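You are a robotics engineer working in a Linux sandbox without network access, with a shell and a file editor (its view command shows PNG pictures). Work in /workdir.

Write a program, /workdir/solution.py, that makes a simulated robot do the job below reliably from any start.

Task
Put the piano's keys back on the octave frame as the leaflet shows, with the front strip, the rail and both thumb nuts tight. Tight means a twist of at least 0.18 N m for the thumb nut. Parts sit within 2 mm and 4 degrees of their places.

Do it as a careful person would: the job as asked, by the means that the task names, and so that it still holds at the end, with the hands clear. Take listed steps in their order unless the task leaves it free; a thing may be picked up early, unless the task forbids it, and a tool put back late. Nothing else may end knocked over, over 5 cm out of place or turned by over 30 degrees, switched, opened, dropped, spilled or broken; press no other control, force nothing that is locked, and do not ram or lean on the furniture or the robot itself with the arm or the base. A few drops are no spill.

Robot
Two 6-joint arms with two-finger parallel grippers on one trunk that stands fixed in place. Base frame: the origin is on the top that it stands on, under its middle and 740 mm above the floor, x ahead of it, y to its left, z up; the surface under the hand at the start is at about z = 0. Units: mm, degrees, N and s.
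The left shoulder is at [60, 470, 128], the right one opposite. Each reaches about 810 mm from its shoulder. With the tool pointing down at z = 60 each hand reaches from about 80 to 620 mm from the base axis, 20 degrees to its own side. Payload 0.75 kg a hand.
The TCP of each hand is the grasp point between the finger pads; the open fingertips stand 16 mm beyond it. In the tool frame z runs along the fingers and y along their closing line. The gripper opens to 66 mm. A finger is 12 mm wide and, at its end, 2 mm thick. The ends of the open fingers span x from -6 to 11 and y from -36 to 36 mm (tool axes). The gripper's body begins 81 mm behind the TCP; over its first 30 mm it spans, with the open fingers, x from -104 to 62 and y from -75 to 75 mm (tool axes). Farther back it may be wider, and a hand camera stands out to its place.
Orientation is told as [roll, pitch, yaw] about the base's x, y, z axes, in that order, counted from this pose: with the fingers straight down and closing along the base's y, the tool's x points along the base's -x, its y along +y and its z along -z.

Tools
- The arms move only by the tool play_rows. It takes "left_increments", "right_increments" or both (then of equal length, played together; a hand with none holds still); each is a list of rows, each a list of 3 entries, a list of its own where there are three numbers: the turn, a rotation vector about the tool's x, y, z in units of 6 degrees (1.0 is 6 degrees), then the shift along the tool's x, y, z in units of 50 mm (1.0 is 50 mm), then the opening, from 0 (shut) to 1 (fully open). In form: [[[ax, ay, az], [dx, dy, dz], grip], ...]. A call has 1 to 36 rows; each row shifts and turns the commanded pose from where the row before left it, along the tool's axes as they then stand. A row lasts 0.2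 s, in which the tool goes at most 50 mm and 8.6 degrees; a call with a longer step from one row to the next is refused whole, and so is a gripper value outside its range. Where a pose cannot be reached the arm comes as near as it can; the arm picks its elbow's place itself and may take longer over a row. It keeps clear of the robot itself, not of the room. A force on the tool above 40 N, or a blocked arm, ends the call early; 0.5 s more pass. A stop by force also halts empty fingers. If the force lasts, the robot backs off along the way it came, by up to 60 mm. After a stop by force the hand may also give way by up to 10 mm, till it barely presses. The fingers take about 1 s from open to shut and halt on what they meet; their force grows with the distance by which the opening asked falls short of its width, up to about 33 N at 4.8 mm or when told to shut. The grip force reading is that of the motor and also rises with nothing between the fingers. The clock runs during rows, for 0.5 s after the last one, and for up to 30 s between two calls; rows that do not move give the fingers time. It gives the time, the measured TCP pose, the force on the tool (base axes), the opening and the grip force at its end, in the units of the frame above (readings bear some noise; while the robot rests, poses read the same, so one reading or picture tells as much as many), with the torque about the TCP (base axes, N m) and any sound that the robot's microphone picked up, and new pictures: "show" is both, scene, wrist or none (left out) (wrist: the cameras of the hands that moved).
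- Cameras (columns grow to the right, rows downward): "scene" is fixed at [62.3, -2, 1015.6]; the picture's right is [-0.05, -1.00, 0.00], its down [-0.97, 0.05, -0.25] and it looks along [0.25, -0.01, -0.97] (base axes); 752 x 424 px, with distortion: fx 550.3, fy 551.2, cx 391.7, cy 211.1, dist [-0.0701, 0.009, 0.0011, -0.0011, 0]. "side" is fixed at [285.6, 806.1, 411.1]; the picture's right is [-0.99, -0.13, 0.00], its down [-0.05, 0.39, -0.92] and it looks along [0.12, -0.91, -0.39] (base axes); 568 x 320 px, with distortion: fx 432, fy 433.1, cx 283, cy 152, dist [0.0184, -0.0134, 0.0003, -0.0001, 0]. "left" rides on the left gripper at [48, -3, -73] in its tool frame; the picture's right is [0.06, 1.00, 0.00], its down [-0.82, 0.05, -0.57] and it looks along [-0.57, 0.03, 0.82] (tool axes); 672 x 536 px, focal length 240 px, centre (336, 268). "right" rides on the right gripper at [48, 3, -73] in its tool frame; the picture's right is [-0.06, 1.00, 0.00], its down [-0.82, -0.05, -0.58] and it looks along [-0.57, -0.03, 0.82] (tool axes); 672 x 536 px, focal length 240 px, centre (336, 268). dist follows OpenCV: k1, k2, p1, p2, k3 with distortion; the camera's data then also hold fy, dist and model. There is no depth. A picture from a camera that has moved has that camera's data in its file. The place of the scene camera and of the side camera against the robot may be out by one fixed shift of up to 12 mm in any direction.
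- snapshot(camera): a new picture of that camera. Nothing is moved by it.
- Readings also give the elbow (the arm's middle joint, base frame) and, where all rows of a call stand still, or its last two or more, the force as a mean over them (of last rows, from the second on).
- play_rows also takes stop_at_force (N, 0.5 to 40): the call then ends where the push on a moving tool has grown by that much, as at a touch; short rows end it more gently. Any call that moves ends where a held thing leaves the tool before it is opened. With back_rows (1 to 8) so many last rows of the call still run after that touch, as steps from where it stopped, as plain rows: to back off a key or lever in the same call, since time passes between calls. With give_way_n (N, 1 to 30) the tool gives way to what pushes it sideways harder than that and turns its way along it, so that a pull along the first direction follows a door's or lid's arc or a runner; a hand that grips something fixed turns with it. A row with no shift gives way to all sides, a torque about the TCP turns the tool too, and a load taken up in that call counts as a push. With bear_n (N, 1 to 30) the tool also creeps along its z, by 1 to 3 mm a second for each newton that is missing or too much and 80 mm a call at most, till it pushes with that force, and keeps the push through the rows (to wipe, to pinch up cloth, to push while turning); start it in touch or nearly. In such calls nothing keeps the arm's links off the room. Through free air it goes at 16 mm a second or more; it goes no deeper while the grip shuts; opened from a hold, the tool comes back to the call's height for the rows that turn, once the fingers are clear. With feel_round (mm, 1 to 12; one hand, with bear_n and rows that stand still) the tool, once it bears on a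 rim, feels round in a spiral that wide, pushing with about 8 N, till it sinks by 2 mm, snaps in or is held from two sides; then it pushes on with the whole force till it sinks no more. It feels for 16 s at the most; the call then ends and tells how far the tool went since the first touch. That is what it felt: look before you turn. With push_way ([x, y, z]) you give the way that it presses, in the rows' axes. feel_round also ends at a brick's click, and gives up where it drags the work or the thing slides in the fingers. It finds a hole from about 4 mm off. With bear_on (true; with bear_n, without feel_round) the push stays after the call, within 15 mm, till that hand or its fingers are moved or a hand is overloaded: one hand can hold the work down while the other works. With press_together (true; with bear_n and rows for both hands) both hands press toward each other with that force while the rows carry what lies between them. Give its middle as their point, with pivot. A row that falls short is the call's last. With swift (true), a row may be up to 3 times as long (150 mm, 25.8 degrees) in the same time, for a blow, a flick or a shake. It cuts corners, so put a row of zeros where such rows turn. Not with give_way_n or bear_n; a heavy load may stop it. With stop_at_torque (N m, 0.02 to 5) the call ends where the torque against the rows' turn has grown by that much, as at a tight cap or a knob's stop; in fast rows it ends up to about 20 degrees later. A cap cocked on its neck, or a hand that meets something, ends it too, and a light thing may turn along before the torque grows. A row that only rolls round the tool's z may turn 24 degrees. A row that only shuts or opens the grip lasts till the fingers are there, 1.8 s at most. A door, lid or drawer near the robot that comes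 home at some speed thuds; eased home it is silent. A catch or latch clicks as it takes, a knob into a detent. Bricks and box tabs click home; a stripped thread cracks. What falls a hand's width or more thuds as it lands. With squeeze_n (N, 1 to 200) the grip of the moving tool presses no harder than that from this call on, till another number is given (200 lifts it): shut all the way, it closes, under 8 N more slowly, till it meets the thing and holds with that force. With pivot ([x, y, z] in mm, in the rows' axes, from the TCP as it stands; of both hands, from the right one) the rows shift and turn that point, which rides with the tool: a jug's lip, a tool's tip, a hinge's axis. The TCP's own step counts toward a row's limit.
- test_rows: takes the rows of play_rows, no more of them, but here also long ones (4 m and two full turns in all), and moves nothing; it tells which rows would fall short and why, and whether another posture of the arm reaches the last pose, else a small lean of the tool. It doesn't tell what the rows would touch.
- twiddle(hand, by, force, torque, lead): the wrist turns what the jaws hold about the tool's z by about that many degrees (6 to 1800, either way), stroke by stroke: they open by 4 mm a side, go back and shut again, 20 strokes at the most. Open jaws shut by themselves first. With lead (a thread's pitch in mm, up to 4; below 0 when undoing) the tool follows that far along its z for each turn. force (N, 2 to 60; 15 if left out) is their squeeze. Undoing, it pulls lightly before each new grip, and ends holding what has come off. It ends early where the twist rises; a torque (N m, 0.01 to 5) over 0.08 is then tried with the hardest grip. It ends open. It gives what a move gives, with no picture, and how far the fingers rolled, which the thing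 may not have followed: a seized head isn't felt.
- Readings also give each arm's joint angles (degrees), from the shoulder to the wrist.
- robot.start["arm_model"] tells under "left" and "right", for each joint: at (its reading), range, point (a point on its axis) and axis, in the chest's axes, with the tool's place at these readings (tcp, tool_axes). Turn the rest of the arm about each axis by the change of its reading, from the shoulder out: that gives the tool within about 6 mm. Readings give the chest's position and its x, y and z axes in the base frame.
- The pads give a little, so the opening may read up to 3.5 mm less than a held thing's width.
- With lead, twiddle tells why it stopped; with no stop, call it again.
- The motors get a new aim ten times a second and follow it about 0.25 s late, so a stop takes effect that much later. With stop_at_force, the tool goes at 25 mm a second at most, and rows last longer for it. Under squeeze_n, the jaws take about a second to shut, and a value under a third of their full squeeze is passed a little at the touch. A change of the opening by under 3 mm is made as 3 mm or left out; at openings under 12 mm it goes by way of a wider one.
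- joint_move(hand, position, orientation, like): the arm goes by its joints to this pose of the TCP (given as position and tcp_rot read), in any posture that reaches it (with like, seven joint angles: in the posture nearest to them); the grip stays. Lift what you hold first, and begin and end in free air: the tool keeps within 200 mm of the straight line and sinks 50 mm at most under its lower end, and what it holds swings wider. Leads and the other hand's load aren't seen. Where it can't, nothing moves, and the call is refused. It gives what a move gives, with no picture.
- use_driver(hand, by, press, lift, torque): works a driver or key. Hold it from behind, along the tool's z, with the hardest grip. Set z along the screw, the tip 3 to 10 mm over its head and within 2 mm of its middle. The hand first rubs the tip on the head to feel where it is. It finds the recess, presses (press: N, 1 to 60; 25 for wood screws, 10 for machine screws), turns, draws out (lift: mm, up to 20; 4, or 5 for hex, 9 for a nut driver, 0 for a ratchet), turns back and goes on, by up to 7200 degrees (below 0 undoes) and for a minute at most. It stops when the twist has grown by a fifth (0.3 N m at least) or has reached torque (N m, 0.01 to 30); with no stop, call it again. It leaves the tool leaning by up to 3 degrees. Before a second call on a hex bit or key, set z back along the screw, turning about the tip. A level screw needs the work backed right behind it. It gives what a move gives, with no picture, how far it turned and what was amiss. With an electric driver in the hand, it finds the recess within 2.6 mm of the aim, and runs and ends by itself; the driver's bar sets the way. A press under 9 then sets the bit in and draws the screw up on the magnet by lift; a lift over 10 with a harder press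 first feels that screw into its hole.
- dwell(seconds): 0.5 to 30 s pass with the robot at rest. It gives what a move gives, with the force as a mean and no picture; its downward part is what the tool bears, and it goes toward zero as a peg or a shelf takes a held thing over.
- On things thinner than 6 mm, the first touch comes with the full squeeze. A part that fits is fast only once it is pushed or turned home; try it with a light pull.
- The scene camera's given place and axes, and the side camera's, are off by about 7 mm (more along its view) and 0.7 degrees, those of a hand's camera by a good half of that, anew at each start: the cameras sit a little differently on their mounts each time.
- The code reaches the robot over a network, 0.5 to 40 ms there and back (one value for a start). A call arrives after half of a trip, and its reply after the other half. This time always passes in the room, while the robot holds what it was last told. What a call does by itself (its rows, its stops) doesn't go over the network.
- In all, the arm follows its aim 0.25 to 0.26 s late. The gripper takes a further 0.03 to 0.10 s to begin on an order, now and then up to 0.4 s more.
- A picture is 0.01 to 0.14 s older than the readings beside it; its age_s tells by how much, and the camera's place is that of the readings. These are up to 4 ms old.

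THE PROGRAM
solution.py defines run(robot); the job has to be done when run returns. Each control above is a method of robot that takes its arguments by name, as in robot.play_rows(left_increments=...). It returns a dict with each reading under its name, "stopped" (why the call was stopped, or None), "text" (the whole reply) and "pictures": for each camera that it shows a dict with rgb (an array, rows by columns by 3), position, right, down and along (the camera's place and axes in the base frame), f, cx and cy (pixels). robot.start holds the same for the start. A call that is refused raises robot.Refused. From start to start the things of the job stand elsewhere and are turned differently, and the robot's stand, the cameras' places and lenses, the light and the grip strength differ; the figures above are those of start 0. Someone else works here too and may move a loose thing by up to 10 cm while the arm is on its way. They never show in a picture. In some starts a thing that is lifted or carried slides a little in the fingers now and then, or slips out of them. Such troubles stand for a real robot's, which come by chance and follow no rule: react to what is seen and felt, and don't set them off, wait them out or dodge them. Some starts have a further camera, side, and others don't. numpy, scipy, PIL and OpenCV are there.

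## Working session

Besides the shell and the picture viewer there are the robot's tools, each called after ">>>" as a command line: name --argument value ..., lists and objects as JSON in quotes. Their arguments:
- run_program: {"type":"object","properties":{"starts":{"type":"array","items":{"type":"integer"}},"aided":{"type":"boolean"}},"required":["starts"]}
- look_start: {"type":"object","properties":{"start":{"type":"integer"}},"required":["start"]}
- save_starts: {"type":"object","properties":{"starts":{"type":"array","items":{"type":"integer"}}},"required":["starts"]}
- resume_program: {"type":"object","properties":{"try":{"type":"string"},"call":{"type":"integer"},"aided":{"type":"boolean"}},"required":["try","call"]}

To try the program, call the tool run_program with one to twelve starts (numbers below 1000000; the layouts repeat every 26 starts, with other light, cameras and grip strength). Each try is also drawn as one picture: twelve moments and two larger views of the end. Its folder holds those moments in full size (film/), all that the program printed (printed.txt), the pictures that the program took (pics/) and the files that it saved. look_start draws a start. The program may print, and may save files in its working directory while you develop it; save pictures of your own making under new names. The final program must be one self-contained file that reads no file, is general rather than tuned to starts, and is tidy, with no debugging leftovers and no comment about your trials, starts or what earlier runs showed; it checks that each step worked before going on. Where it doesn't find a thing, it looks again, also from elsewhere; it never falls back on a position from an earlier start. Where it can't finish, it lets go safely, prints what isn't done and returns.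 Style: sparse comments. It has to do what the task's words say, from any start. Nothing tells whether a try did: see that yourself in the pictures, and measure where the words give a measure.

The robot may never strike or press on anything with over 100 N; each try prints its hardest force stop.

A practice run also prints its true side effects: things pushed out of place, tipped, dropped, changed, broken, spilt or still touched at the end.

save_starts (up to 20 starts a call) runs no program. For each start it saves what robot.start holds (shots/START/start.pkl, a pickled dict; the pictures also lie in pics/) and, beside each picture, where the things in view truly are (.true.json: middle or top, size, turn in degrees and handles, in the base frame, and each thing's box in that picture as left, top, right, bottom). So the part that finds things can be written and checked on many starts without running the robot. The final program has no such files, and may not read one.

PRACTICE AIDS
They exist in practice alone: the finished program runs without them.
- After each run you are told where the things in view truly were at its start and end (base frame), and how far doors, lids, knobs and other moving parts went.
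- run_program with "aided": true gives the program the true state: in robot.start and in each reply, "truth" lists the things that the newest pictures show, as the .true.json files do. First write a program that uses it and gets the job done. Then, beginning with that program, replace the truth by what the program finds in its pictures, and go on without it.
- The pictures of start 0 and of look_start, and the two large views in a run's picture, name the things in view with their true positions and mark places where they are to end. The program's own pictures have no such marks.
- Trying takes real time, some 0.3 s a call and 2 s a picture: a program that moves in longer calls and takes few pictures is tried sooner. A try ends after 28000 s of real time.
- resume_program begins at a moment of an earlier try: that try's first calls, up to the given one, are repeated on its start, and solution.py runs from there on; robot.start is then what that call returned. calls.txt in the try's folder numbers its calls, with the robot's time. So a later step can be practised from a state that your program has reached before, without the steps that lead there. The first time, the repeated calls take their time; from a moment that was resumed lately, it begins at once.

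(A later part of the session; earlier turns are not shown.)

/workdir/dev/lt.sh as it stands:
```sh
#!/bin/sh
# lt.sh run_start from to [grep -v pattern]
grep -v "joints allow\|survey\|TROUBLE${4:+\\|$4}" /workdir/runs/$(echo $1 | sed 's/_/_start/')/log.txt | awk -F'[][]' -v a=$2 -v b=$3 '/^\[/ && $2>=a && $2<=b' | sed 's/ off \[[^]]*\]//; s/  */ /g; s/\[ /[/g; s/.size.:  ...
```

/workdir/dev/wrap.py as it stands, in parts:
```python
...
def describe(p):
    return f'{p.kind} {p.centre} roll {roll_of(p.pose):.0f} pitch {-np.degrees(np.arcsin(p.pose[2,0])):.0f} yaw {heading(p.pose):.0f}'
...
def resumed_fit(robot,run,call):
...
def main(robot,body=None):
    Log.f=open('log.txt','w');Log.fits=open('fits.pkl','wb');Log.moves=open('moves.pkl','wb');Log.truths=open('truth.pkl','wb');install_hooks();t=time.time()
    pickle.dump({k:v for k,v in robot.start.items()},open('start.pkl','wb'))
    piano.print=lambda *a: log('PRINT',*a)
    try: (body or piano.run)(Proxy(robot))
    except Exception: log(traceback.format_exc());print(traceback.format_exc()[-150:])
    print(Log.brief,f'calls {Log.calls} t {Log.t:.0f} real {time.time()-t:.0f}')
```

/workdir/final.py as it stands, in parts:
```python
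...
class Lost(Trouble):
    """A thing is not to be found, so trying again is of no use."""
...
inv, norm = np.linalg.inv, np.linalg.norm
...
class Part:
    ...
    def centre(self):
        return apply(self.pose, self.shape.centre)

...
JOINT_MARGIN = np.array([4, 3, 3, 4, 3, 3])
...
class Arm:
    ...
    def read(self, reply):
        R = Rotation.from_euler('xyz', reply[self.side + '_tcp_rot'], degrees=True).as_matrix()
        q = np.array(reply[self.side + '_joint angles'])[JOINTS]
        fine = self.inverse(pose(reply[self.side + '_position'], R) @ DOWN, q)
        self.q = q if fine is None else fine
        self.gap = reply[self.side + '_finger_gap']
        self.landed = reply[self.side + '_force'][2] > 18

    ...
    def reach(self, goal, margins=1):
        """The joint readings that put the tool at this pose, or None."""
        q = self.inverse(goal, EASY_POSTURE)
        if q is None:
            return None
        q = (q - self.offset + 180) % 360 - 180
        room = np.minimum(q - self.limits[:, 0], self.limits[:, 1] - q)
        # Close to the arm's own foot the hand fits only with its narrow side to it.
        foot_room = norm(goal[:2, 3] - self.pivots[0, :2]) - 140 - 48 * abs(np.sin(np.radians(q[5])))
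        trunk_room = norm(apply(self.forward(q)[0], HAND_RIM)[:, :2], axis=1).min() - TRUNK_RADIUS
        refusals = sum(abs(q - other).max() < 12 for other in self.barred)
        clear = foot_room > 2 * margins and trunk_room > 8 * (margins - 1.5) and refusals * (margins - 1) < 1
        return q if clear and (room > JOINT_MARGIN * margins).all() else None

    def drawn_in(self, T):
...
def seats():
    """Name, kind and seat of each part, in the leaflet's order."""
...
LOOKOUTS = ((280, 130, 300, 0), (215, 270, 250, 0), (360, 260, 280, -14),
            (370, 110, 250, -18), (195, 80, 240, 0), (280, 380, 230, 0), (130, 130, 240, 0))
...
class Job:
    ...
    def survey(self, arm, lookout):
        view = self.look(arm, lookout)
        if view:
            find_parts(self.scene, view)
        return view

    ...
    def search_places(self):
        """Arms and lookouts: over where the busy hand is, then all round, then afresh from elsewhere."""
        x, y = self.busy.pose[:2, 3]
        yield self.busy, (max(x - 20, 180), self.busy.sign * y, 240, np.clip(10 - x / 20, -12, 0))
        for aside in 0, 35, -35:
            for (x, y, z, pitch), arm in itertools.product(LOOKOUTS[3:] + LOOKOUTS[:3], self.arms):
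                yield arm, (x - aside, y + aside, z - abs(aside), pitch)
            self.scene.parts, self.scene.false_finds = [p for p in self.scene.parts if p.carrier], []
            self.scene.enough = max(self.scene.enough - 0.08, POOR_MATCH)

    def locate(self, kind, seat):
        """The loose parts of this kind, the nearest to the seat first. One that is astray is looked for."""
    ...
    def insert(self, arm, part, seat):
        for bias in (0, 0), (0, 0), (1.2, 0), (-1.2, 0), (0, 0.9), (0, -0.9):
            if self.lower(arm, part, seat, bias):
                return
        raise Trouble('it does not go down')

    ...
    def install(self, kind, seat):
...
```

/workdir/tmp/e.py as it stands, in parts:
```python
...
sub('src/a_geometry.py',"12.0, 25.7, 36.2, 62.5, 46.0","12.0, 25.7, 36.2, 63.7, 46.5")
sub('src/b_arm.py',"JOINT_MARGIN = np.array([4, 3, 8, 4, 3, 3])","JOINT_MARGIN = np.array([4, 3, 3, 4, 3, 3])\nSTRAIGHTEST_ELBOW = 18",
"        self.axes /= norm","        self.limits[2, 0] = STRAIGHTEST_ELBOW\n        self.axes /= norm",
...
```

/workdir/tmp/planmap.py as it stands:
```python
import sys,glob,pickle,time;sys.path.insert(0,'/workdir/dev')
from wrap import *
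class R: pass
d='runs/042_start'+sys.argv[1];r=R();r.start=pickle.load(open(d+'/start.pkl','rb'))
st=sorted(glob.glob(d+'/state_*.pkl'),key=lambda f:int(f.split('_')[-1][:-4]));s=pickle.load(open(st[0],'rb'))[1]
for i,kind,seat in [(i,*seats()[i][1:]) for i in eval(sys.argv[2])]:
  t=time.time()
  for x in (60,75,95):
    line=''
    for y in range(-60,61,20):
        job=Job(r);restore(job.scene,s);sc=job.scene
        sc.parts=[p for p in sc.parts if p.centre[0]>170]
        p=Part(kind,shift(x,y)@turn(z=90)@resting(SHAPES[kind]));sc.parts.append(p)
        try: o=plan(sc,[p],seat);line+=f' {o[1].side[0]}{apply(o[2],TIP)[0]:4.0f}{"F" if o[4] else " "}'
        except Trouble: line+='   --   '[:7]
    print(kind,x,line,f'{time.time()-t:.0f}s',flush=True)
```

```bash
cd /workdir; export OMP_NUM_THREADS=1; cp tmp/final_040.py solution.py; sh dev/lt.sh 043_2121 34 52 | cut -c1-180; ls runs/043_start2121/pics | grep png | tail -8; python - <<'E'
import glob,cv2,numpy as np
f=sorted(glob.glob('runs/043_start2121/pics/*.png'))[-6:]
im=[cv2.imread(x) for x in f]
cv2.imwrite('tmp/a.jpg',cv2.resize(np.vstack([np.hstack(im[:3]),np.hstack(im[3:])]),None,fx=.75,fy=.75,interpolation=cv2.INTER_AREA))
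E
sed -n 183,294p src/e_search.py
```

```text
[37] PLANTED black 66.80953357964817 22.872027850425233
[37] install black t=94
[37] pick right black t=94
[39] fit r fr 0.89 black 0.00 [129.9 8 97.4]
[39] fit r fr 0.00 black 0.00 [129.9 8 97.4]
[41] fit r fr 0.82 [177.4 7.4 241.5]
[41] FALLEN black 1 -> None 21s
[41] m0.73 sh0.87 ex0.64 n666 black [76.6 18.5 40.4] r 6 p -14 y 110
[41] m0.70 sh0.88 ex0.65 n676 black [77.4 18.9 47.6] r 6 p -17 y 109
[41] m0.74 sh0.87 ex0.63 n636 black [74.1 17.7 21.7] r 5 p -5 y 111
[44] fit l fr 0.88 [369.1 111.3 249.7]
[44] FALLEN black 1 -> None 20s
[44] m0.19 sh0.51 ex0.35 n1001 black [462.1 115.1 126.3] r -88 p 13 y 73
[44] m0.37 sh0.56 ex0.37 n414 black [489.5 74.6 73.1] r -49 p 3 y 87
[44] m0.35 sh0.43 ex0.23 n646 black [497.3 62.7 66] r -94 p 18 y 78
[47] fit r fr 0.91 [371.1 -109.7 241.6]
[47] FALLEN black 1 -> None 21s
[47] m0.31 sh0.53 ex0.32 n586 black [464.4 14.5 104.1] r -54 p 3 y 87
[47] m0.37 sh0.45 ex0.21 n666 black [488.2 20.4 76.6] r -90 p -4 y 96
[47] m0.41 sh0.52 ex0.27 n439 black [486.2 -47.5 73.4] r 52 p 0 y -88
[50] fit l fr 0.84 [194.3 81.9 240.2]
[50] FALLEN black 1 -> None 20s
[50] m0.00 sh0.87 ex0.24 n35 black [336.5 191.5 8] r 144 p 26 y 4
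[50] m0.00 sh0.00 ex0.00 n1 black [331.5 218.3 30.5] r 136 p -48 y -165
[50] m0.00 sh0.55 ex0.26 n65 black [191.1 -85.9 -2.9] r -31 p -2 y -70
[50] FAILED it is nowhere to be seen
030_right.png
035_right.png
037_right.png
052_right.png
055_right.png
059_left.png
063_right.png
067_left.png
def confirmed(scene, view, part):
    """Fits a proposed part. Returns whether its edges and its colours are there."""
    things = scene.things_for(view)
    rest = view.without(things)
    for _ in range(2 if part.kind in WHITES else 1):
        if not in_sight(rest, part):
            return False
        if part.kind in WHITES:
            misfits = note_misfits(view, part.pose)
            if not misfits.any():
                return False
            part.kind = WHITES[misfits.argmin()]
        share = scene.fit(view, {part: GUESSED}, things + [part], rough=False, learn=False).get(part, 0)
    colours = painted(rest, part)
    if part.kind in (*WHITES, 'black'):
        share = max(share, min(share + 0.2, (share + colours) / 2 - 0.03))
    return in_sight(rest, part) and min(share, colours + 0.2, (share + colours - 0.15) / 2) > scene.enough


def forget_gone(scene, view):
    """Drops the loose parts that should show well and do not."""
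    for part in [p for p in scene.parts if p.carrier is None and norm(p.centre[:2] - view.T[:2, 3]) < 220]:
        rest = view.without([thing for thing in scene.things_for(view) if thing is not part])
        if in_sight(rest, part) and painted(rest, part) < 0.2:
            scene.parts.remove(part)


def gain_in(scene, view):
    """A function of a further part: how many of this picture's pixels it covers, shows in, and newly explains."""
    uv = view.pixels(2)
    depth, paint, _ = scene.cast(view, uv, scene.things_for(view))
    colours, rays = view.log[uv[:, 1], uv[:, 0]], view.rays(uv)
    before = resemblance(colours, paint)

    def gain(part):
        outline = view.project(apply(part.pose, part.shape.points[::9]))[0]
        k = np.flatnonzero(((uv > outline.min(0) - 3) & (uv < outline.max(0) + 3)).all(1))
        met, paint = part.shape.cast(part.pose, view.T[:3, 3], rays[k])
        front = met < depth[k]
        after = resemblance(colours[k[front]], paint[front])
        return np.array([front.sum(), after.sum(), (after - before[k[front]]).sum()])

    return gain


def settle(scene, views, part):
    """Fits a part that may lie anyhow to several pictures at once. Returns how well it matches."""
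    place, centre, x = part.place, part.centre, np.zeros(6)
    axes = np.kron(np.eye(2), place[:3, :3])
    prior = axes / np.square([6, 6, 6, 15, *[15 if part.kind == 'nut' else 4] * 2]) @ axes.T
    for reach in (8, 6, 5, 4, 2.5, 2):
        rows = []
        for view in views:
            points, slope, _, sharpness, edges = scene.edges(view, [part], scene.things_for(view))
            if len(points) > 10:
                found, clarity = view.find_edges(*edges, reach)
                rows.append((twist_columns(slope, points, centre + x[:3]) * sharpness[:, None], found * sharpness,
                             clarity, TELLING[edges[2], edges[3]] * sharpness))
        if not rows:
            return 0
        J, found, clarity, weight = map(np.concatenate, zip(*rows))
        step, _, miss = solve_edges(J, found, clarity, prior, x, reach)
        x += step
        part.place = nudged(place, x, centre)
    return (miss < 1) @ weight / weight.sum()


def overlap(part, thing):
    """Whether the part's middle line runs through the thing for some way."""
    points = apply(inv(thing.pose), spine(part, 0.45))
    return sum(thing.shape.distance(point[None]) == 0 for point in points) > len(points) / 5


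def groped(part, worth):
    """A like part, moved by ever smaller random steps to where it is worth more."""
    draws, most = np.random.default_rng(0).normal(size=(300, 6)), worth(part)
    for size, draw in zip(np.linspace(1, 0.2, len(draws)), draws):
        twist = size * draw * [6, 4, 8, 12, 14, 4] * (abs(draw) > 0.6)
        trial = Part(part.kind, part.place @ nudged(np.eye(4), twist, part.shape.centre))
        value = worth(trial)
        if value > most:
            part, most = trial, value
    return Part(part.kind, part.place)


def find_fallen(scene, views, kind):
    """The best guess at a part that may lie on its side, upside down or on other things, or None."""
    shape, view, seeds = SHAPES[kind], views[0], []
    gains, rest = [gain_in(scene, v) for v in views], view.without(scene.things_for(view))
    rolls = {'strip': (-45, 0, 45, 90), 'nut': (0, 50, 90)}.get(kind, range(0, 360, 45))
    turns = range(0, 360, 20 if kind == 'nut' else 180)
    for roll, ground in itertools.product(rolls, (0, 12, 22, 32, 44, 56)):
        lying = resting(shape, roll)
        for T in proposals(rest if ground < 20 else view, [(shape, lying)], ground, range(0, 360, 4), 6, 220, 0.25):
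            if scene.on_mat(T[None, :3, 3] + [80, 0, 0], 110)[0]:
                seeds += [Part(kind, T @ turn(z=angle) @ lying) for angle in turns]

    def worth(part):
        return sum(gain(part)[2] for gain in gains)

    seeds, best, most = sorted(seeds, key=worth, reverse=True)[:16], None, 0
    for part in seeds + [groped(seed, worth) for seed in seeds[:3]]:
        match = settle(scene, views, part)
        covered, shown, explained = sum(gain(part) for gain in gains) + [1, 0, 0]
        scene.note(part, match, covered, shown, explained)
        if (match * explained > most and explained / covered > max(scene.enough + 0.35 - match, 0.15)
                and shown / covered > 0.45 and any(in_sight(v, part) for v in views)
                and not any(overlap(part, thing) for thing in scene.things_for(view))):
            best, most = part, match * explained
    return best
```

View /workdir/tmp/a.jpg

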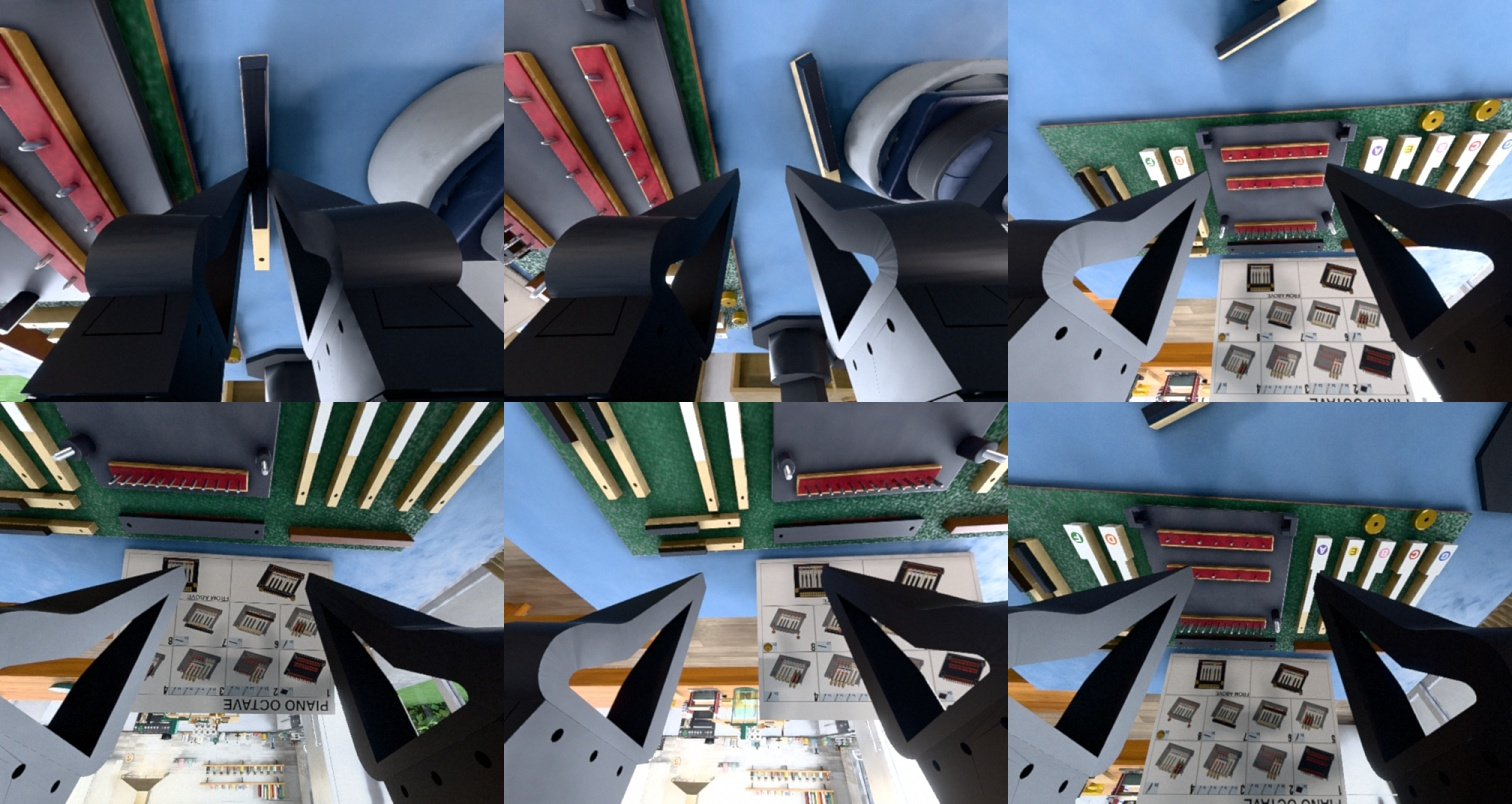

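```bash
cd /workdir; export OMP_NUM_THREADS=1; sed -i 's/yield self.busy, (max(x - 20, 180), self.busy.sign \* y, 240/yield self.busy, (max(x - 20, 130), self.busy.sign * y, 240/' src/g_job.py; ./build.sh; grep -n "max(x - 20" final.py; cat > dev/trunk3.py <<'E'
import sys,os;sys.path.insert(0,'/workdir/dev')
from wrap import *
def body(robot):
    job=resumed_fit(robot,'043_start2121',39);t0=time.time();sc=job.scene
    sc.parts=[p for p in sc.parts if p.centre[0]>170]
    v0=job.view
    def view(arm):
        if time.time()-t0>330: raise Lost('time')
        return v0(arm)
    job.view=view
    for arm,lo in ((job.arms[1],(130,-8,240,0)),(job.arms[1],LOOKOUTS[-1]),(job.arms[0],LOOKOUTS[-1])):
        sc.parts=[p for p in sc.parts if p.centre[0]>170]
        v=job.survey(arm,lo);print(arm.side,lo,bool(v),[describe(p) for p in sc.parts if p.centre[0]<170])
    job.locate=lambda *a: [min(Job.locate(job,*a),key=lambda p: norm(p.centre[:2]))]
    job.install(*seats()[7][1:])
def run(robot): main(robot,body)
E
cp dev/trunk3.py solution.py
```

```text
1436:        yield self.busy, (max(x - 20, 130), self.busy.sign * y, 240, np.clip(10 - x / 20, -12, 0))
```

>>> resume_program --try "043_start2121" --call 39

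```text
start 2121: the program ran to its end; ended at 193 s after 55 calls; force stops 0; side effects: none; picture: runs/044_start2121/film.png
truly, at the start (base frame, mm): octave frame middle [300.0, 20.0, 48.0], turned -89.0 degrees; red-dot key middle [312.0, 336.0, 22.0], turned -89.0 degrees; black piano key middle [324.0, -237.0, 28.0], turned -89.0 degrees; orange-dot key middle [321.0, -139.0, 22.0], turned -89.0 degrees; black piano key middle [324.0, -279.0, 28.0], turned -89.0 degrees; yellow-dot key middle [314.0, 236.0, 22.0], turned -89.0 degrees; green-dot key middle [322.0, -189.0, 22.0], turned -89.0 degrees; black piano key middle [325.0, -321.0, 28.0], turned -89.0 degrees; blue-dot key middle [311.0, 386.0, 22.0], turned -89.0 degrees; black piano key middle [442.0, -221.0, 28.0], turned 1.0 degrees; purple-dot key middle [315.0, 186.0, 22.0], turned -89.0 degrees; black piano key middle [484.0, -220.0, 28.0], turned 1.0 degrees; pink-dot key middle [313.0, 286.0, 22.0], turned -89.0 degrees; front strip middle [463.0, 288.0, 25.0], turned -89.0 degrees; key rail middle [468.0, 24.0, 19.0], turned -89.0 degrees; thumb nut middle [177.0, 324.0, 21.0], turned 68.0 degrees
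truly, at the end (base frame, mm): octave frame middle [300.0, 20.0, 48.0], turned -89.0 degrees; red-dot key middle [312.0, 336.0, 22.0], turned -89.0 degrees; black piano key middle [332.0, 82.0, 52.0], turned -89.0 degrees; orange-dot key middle [321.0, -139.0, 22.0], turned -89.0 degrees; black piano key middle [324.0, -279.0, 28.0], turned -89.0 degrees; yellow-dot key middle [314.0, 236.0, 22.0], turned -89.0 degrees; green-dot key middle [322.0, -189.0, 22.0], turned -89.0 degrees; black piano key middle [325.0, -321.0, 28.0], turned -89.0 degrees; blue-dot key middle [311.0, 386.0, 22.0], turned -89.0 degrees; black piano key middle [442.0, -221.0, 28.0], turned 1.0 degrees; purple-dot key middle [315.0, 186.0, 22.0], turned -89.0 degrees; black piano key middle [484.0, -220.0, 28.0], turned 1.0 degrees; pink-dot key middle [313.0, 286.0, 22.0], turned -89.0 degrees; front strip middle [463.0, 288.0, 25.0], turned -89.0 degrees; key rail middle [468.0, 24.0, 19.0], turned -89.0 degrees; thumb nut middle [177.0, 324.0, 21.0], turned 68.0 degrees
right (130, -8, 240, 0) True ['black [72.6 17.3 15.6] roll 0 pitch -0 yaw 112']
right (130, 130, 240, 0) True ['black [71.3 17.6 15.6] roll -0 pitch 0 yaw 112']
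left (130, 130, 240, 0) True ['black [71.2 17.0 15.6] roll 0 pitch 0 yaw 112']
sss|black pdpLc calls 94 t 193 real 161
```

```bash
cd /workdir; export OMP_NUM_THREADS=1; python - <<'E'
def sub(p,*pairs):
    s=open(p).read()
    for a,b in pairs:
        assert s.count(a)==1,a
        s=s.replace(a,b)
    open(p,'w').write(s)
sub('src/b_arm.py',
("""        refusals = sum(abs(q - other).max() < 12 for other in self.barred)
        clear = foot_room > 2 * margins and trunk_room > 8 * (margins - 1.5) and refusals * (margins - 1) < 1
        return q if clear and (room > JOINT_MARGIN * margins).all() else None
""","""        # The smaller the margins, the more often the robot must have refused a posture to rule it out.
        barred = sum(abs(q - other).max() < 12 for other in self.barred) * (margins - 1) >= 1
        clear = foot_room > 2 * margins and trunk_room > 8 * (margins - 1.5)
        return q if clear and (room > JOINT_MARGIN * margins).all() and not barred else None
"""))
E
./build.sh; awk 'length>120' final.py; python -m pyflakes final.py 2>/dev/null; python -c "import final"; grep -n "note(\|open(\|pickle" final.py; sed -n 350,368p final.py; timeout 100 python tmp/planmap.py 2088 "[1]"; cp final.py solution.py; cp final.py tmp/final_045.py; cp -r src tmp/src_0630
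```

```text
    def reach(self, goal, margins=1):
        """The joint readings that put the tool at this pose, or None."""
        q = self.inverse(goal, EASY_POSTURE)
        if q is None:
            return None
        q = (q - self.offset + 180) % 360 - 180
        room = np.minimum(q - self.limits[:, 0], self.limits[:, 1] - q)
        # Close to the arm's own foot the hand fits only with its narrow side to it.
        foot_room = norm(goal[:2, 3] - self.pivots[0, :2]) - 140 - 48 * abs(np.sin(np.radians(q[5])))
        trunk_room = norm(apply(self.forward(q)[0], HAND_RIM)[:, :2], axis=1).min() - TRUNK_RADIUS
        # The smaller the margins, the more often the robot must have refused a posture to rule it out.
        barred = sum(abs(q - other).max() < 12 for other in self.barred) * (margins - 1) >= 1
        clear = foot_room > 2 * margins and trunk_room > 8 * (margins - 1.5)
        return q if clear and (room > JOINT_MARGIN * margins).all() and not barred else None

    def drawn_in(self, T):
        """The pose, shifted toward the middle of the arm's range till the arm reaches it."""
        inward = np.r_[self.pivots[0, :2] - T[:2, 3], 0]
D 60  r -95F r-107F l   3  l   3  l   3  l   3  r -83F 1s
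D 75  r -95F r-119  l   3  l   3  l   3  l   3  l -83  3s
D 95  r -95F r-107F l-119  l   3  l   3  l -71  r -83F 5s
```

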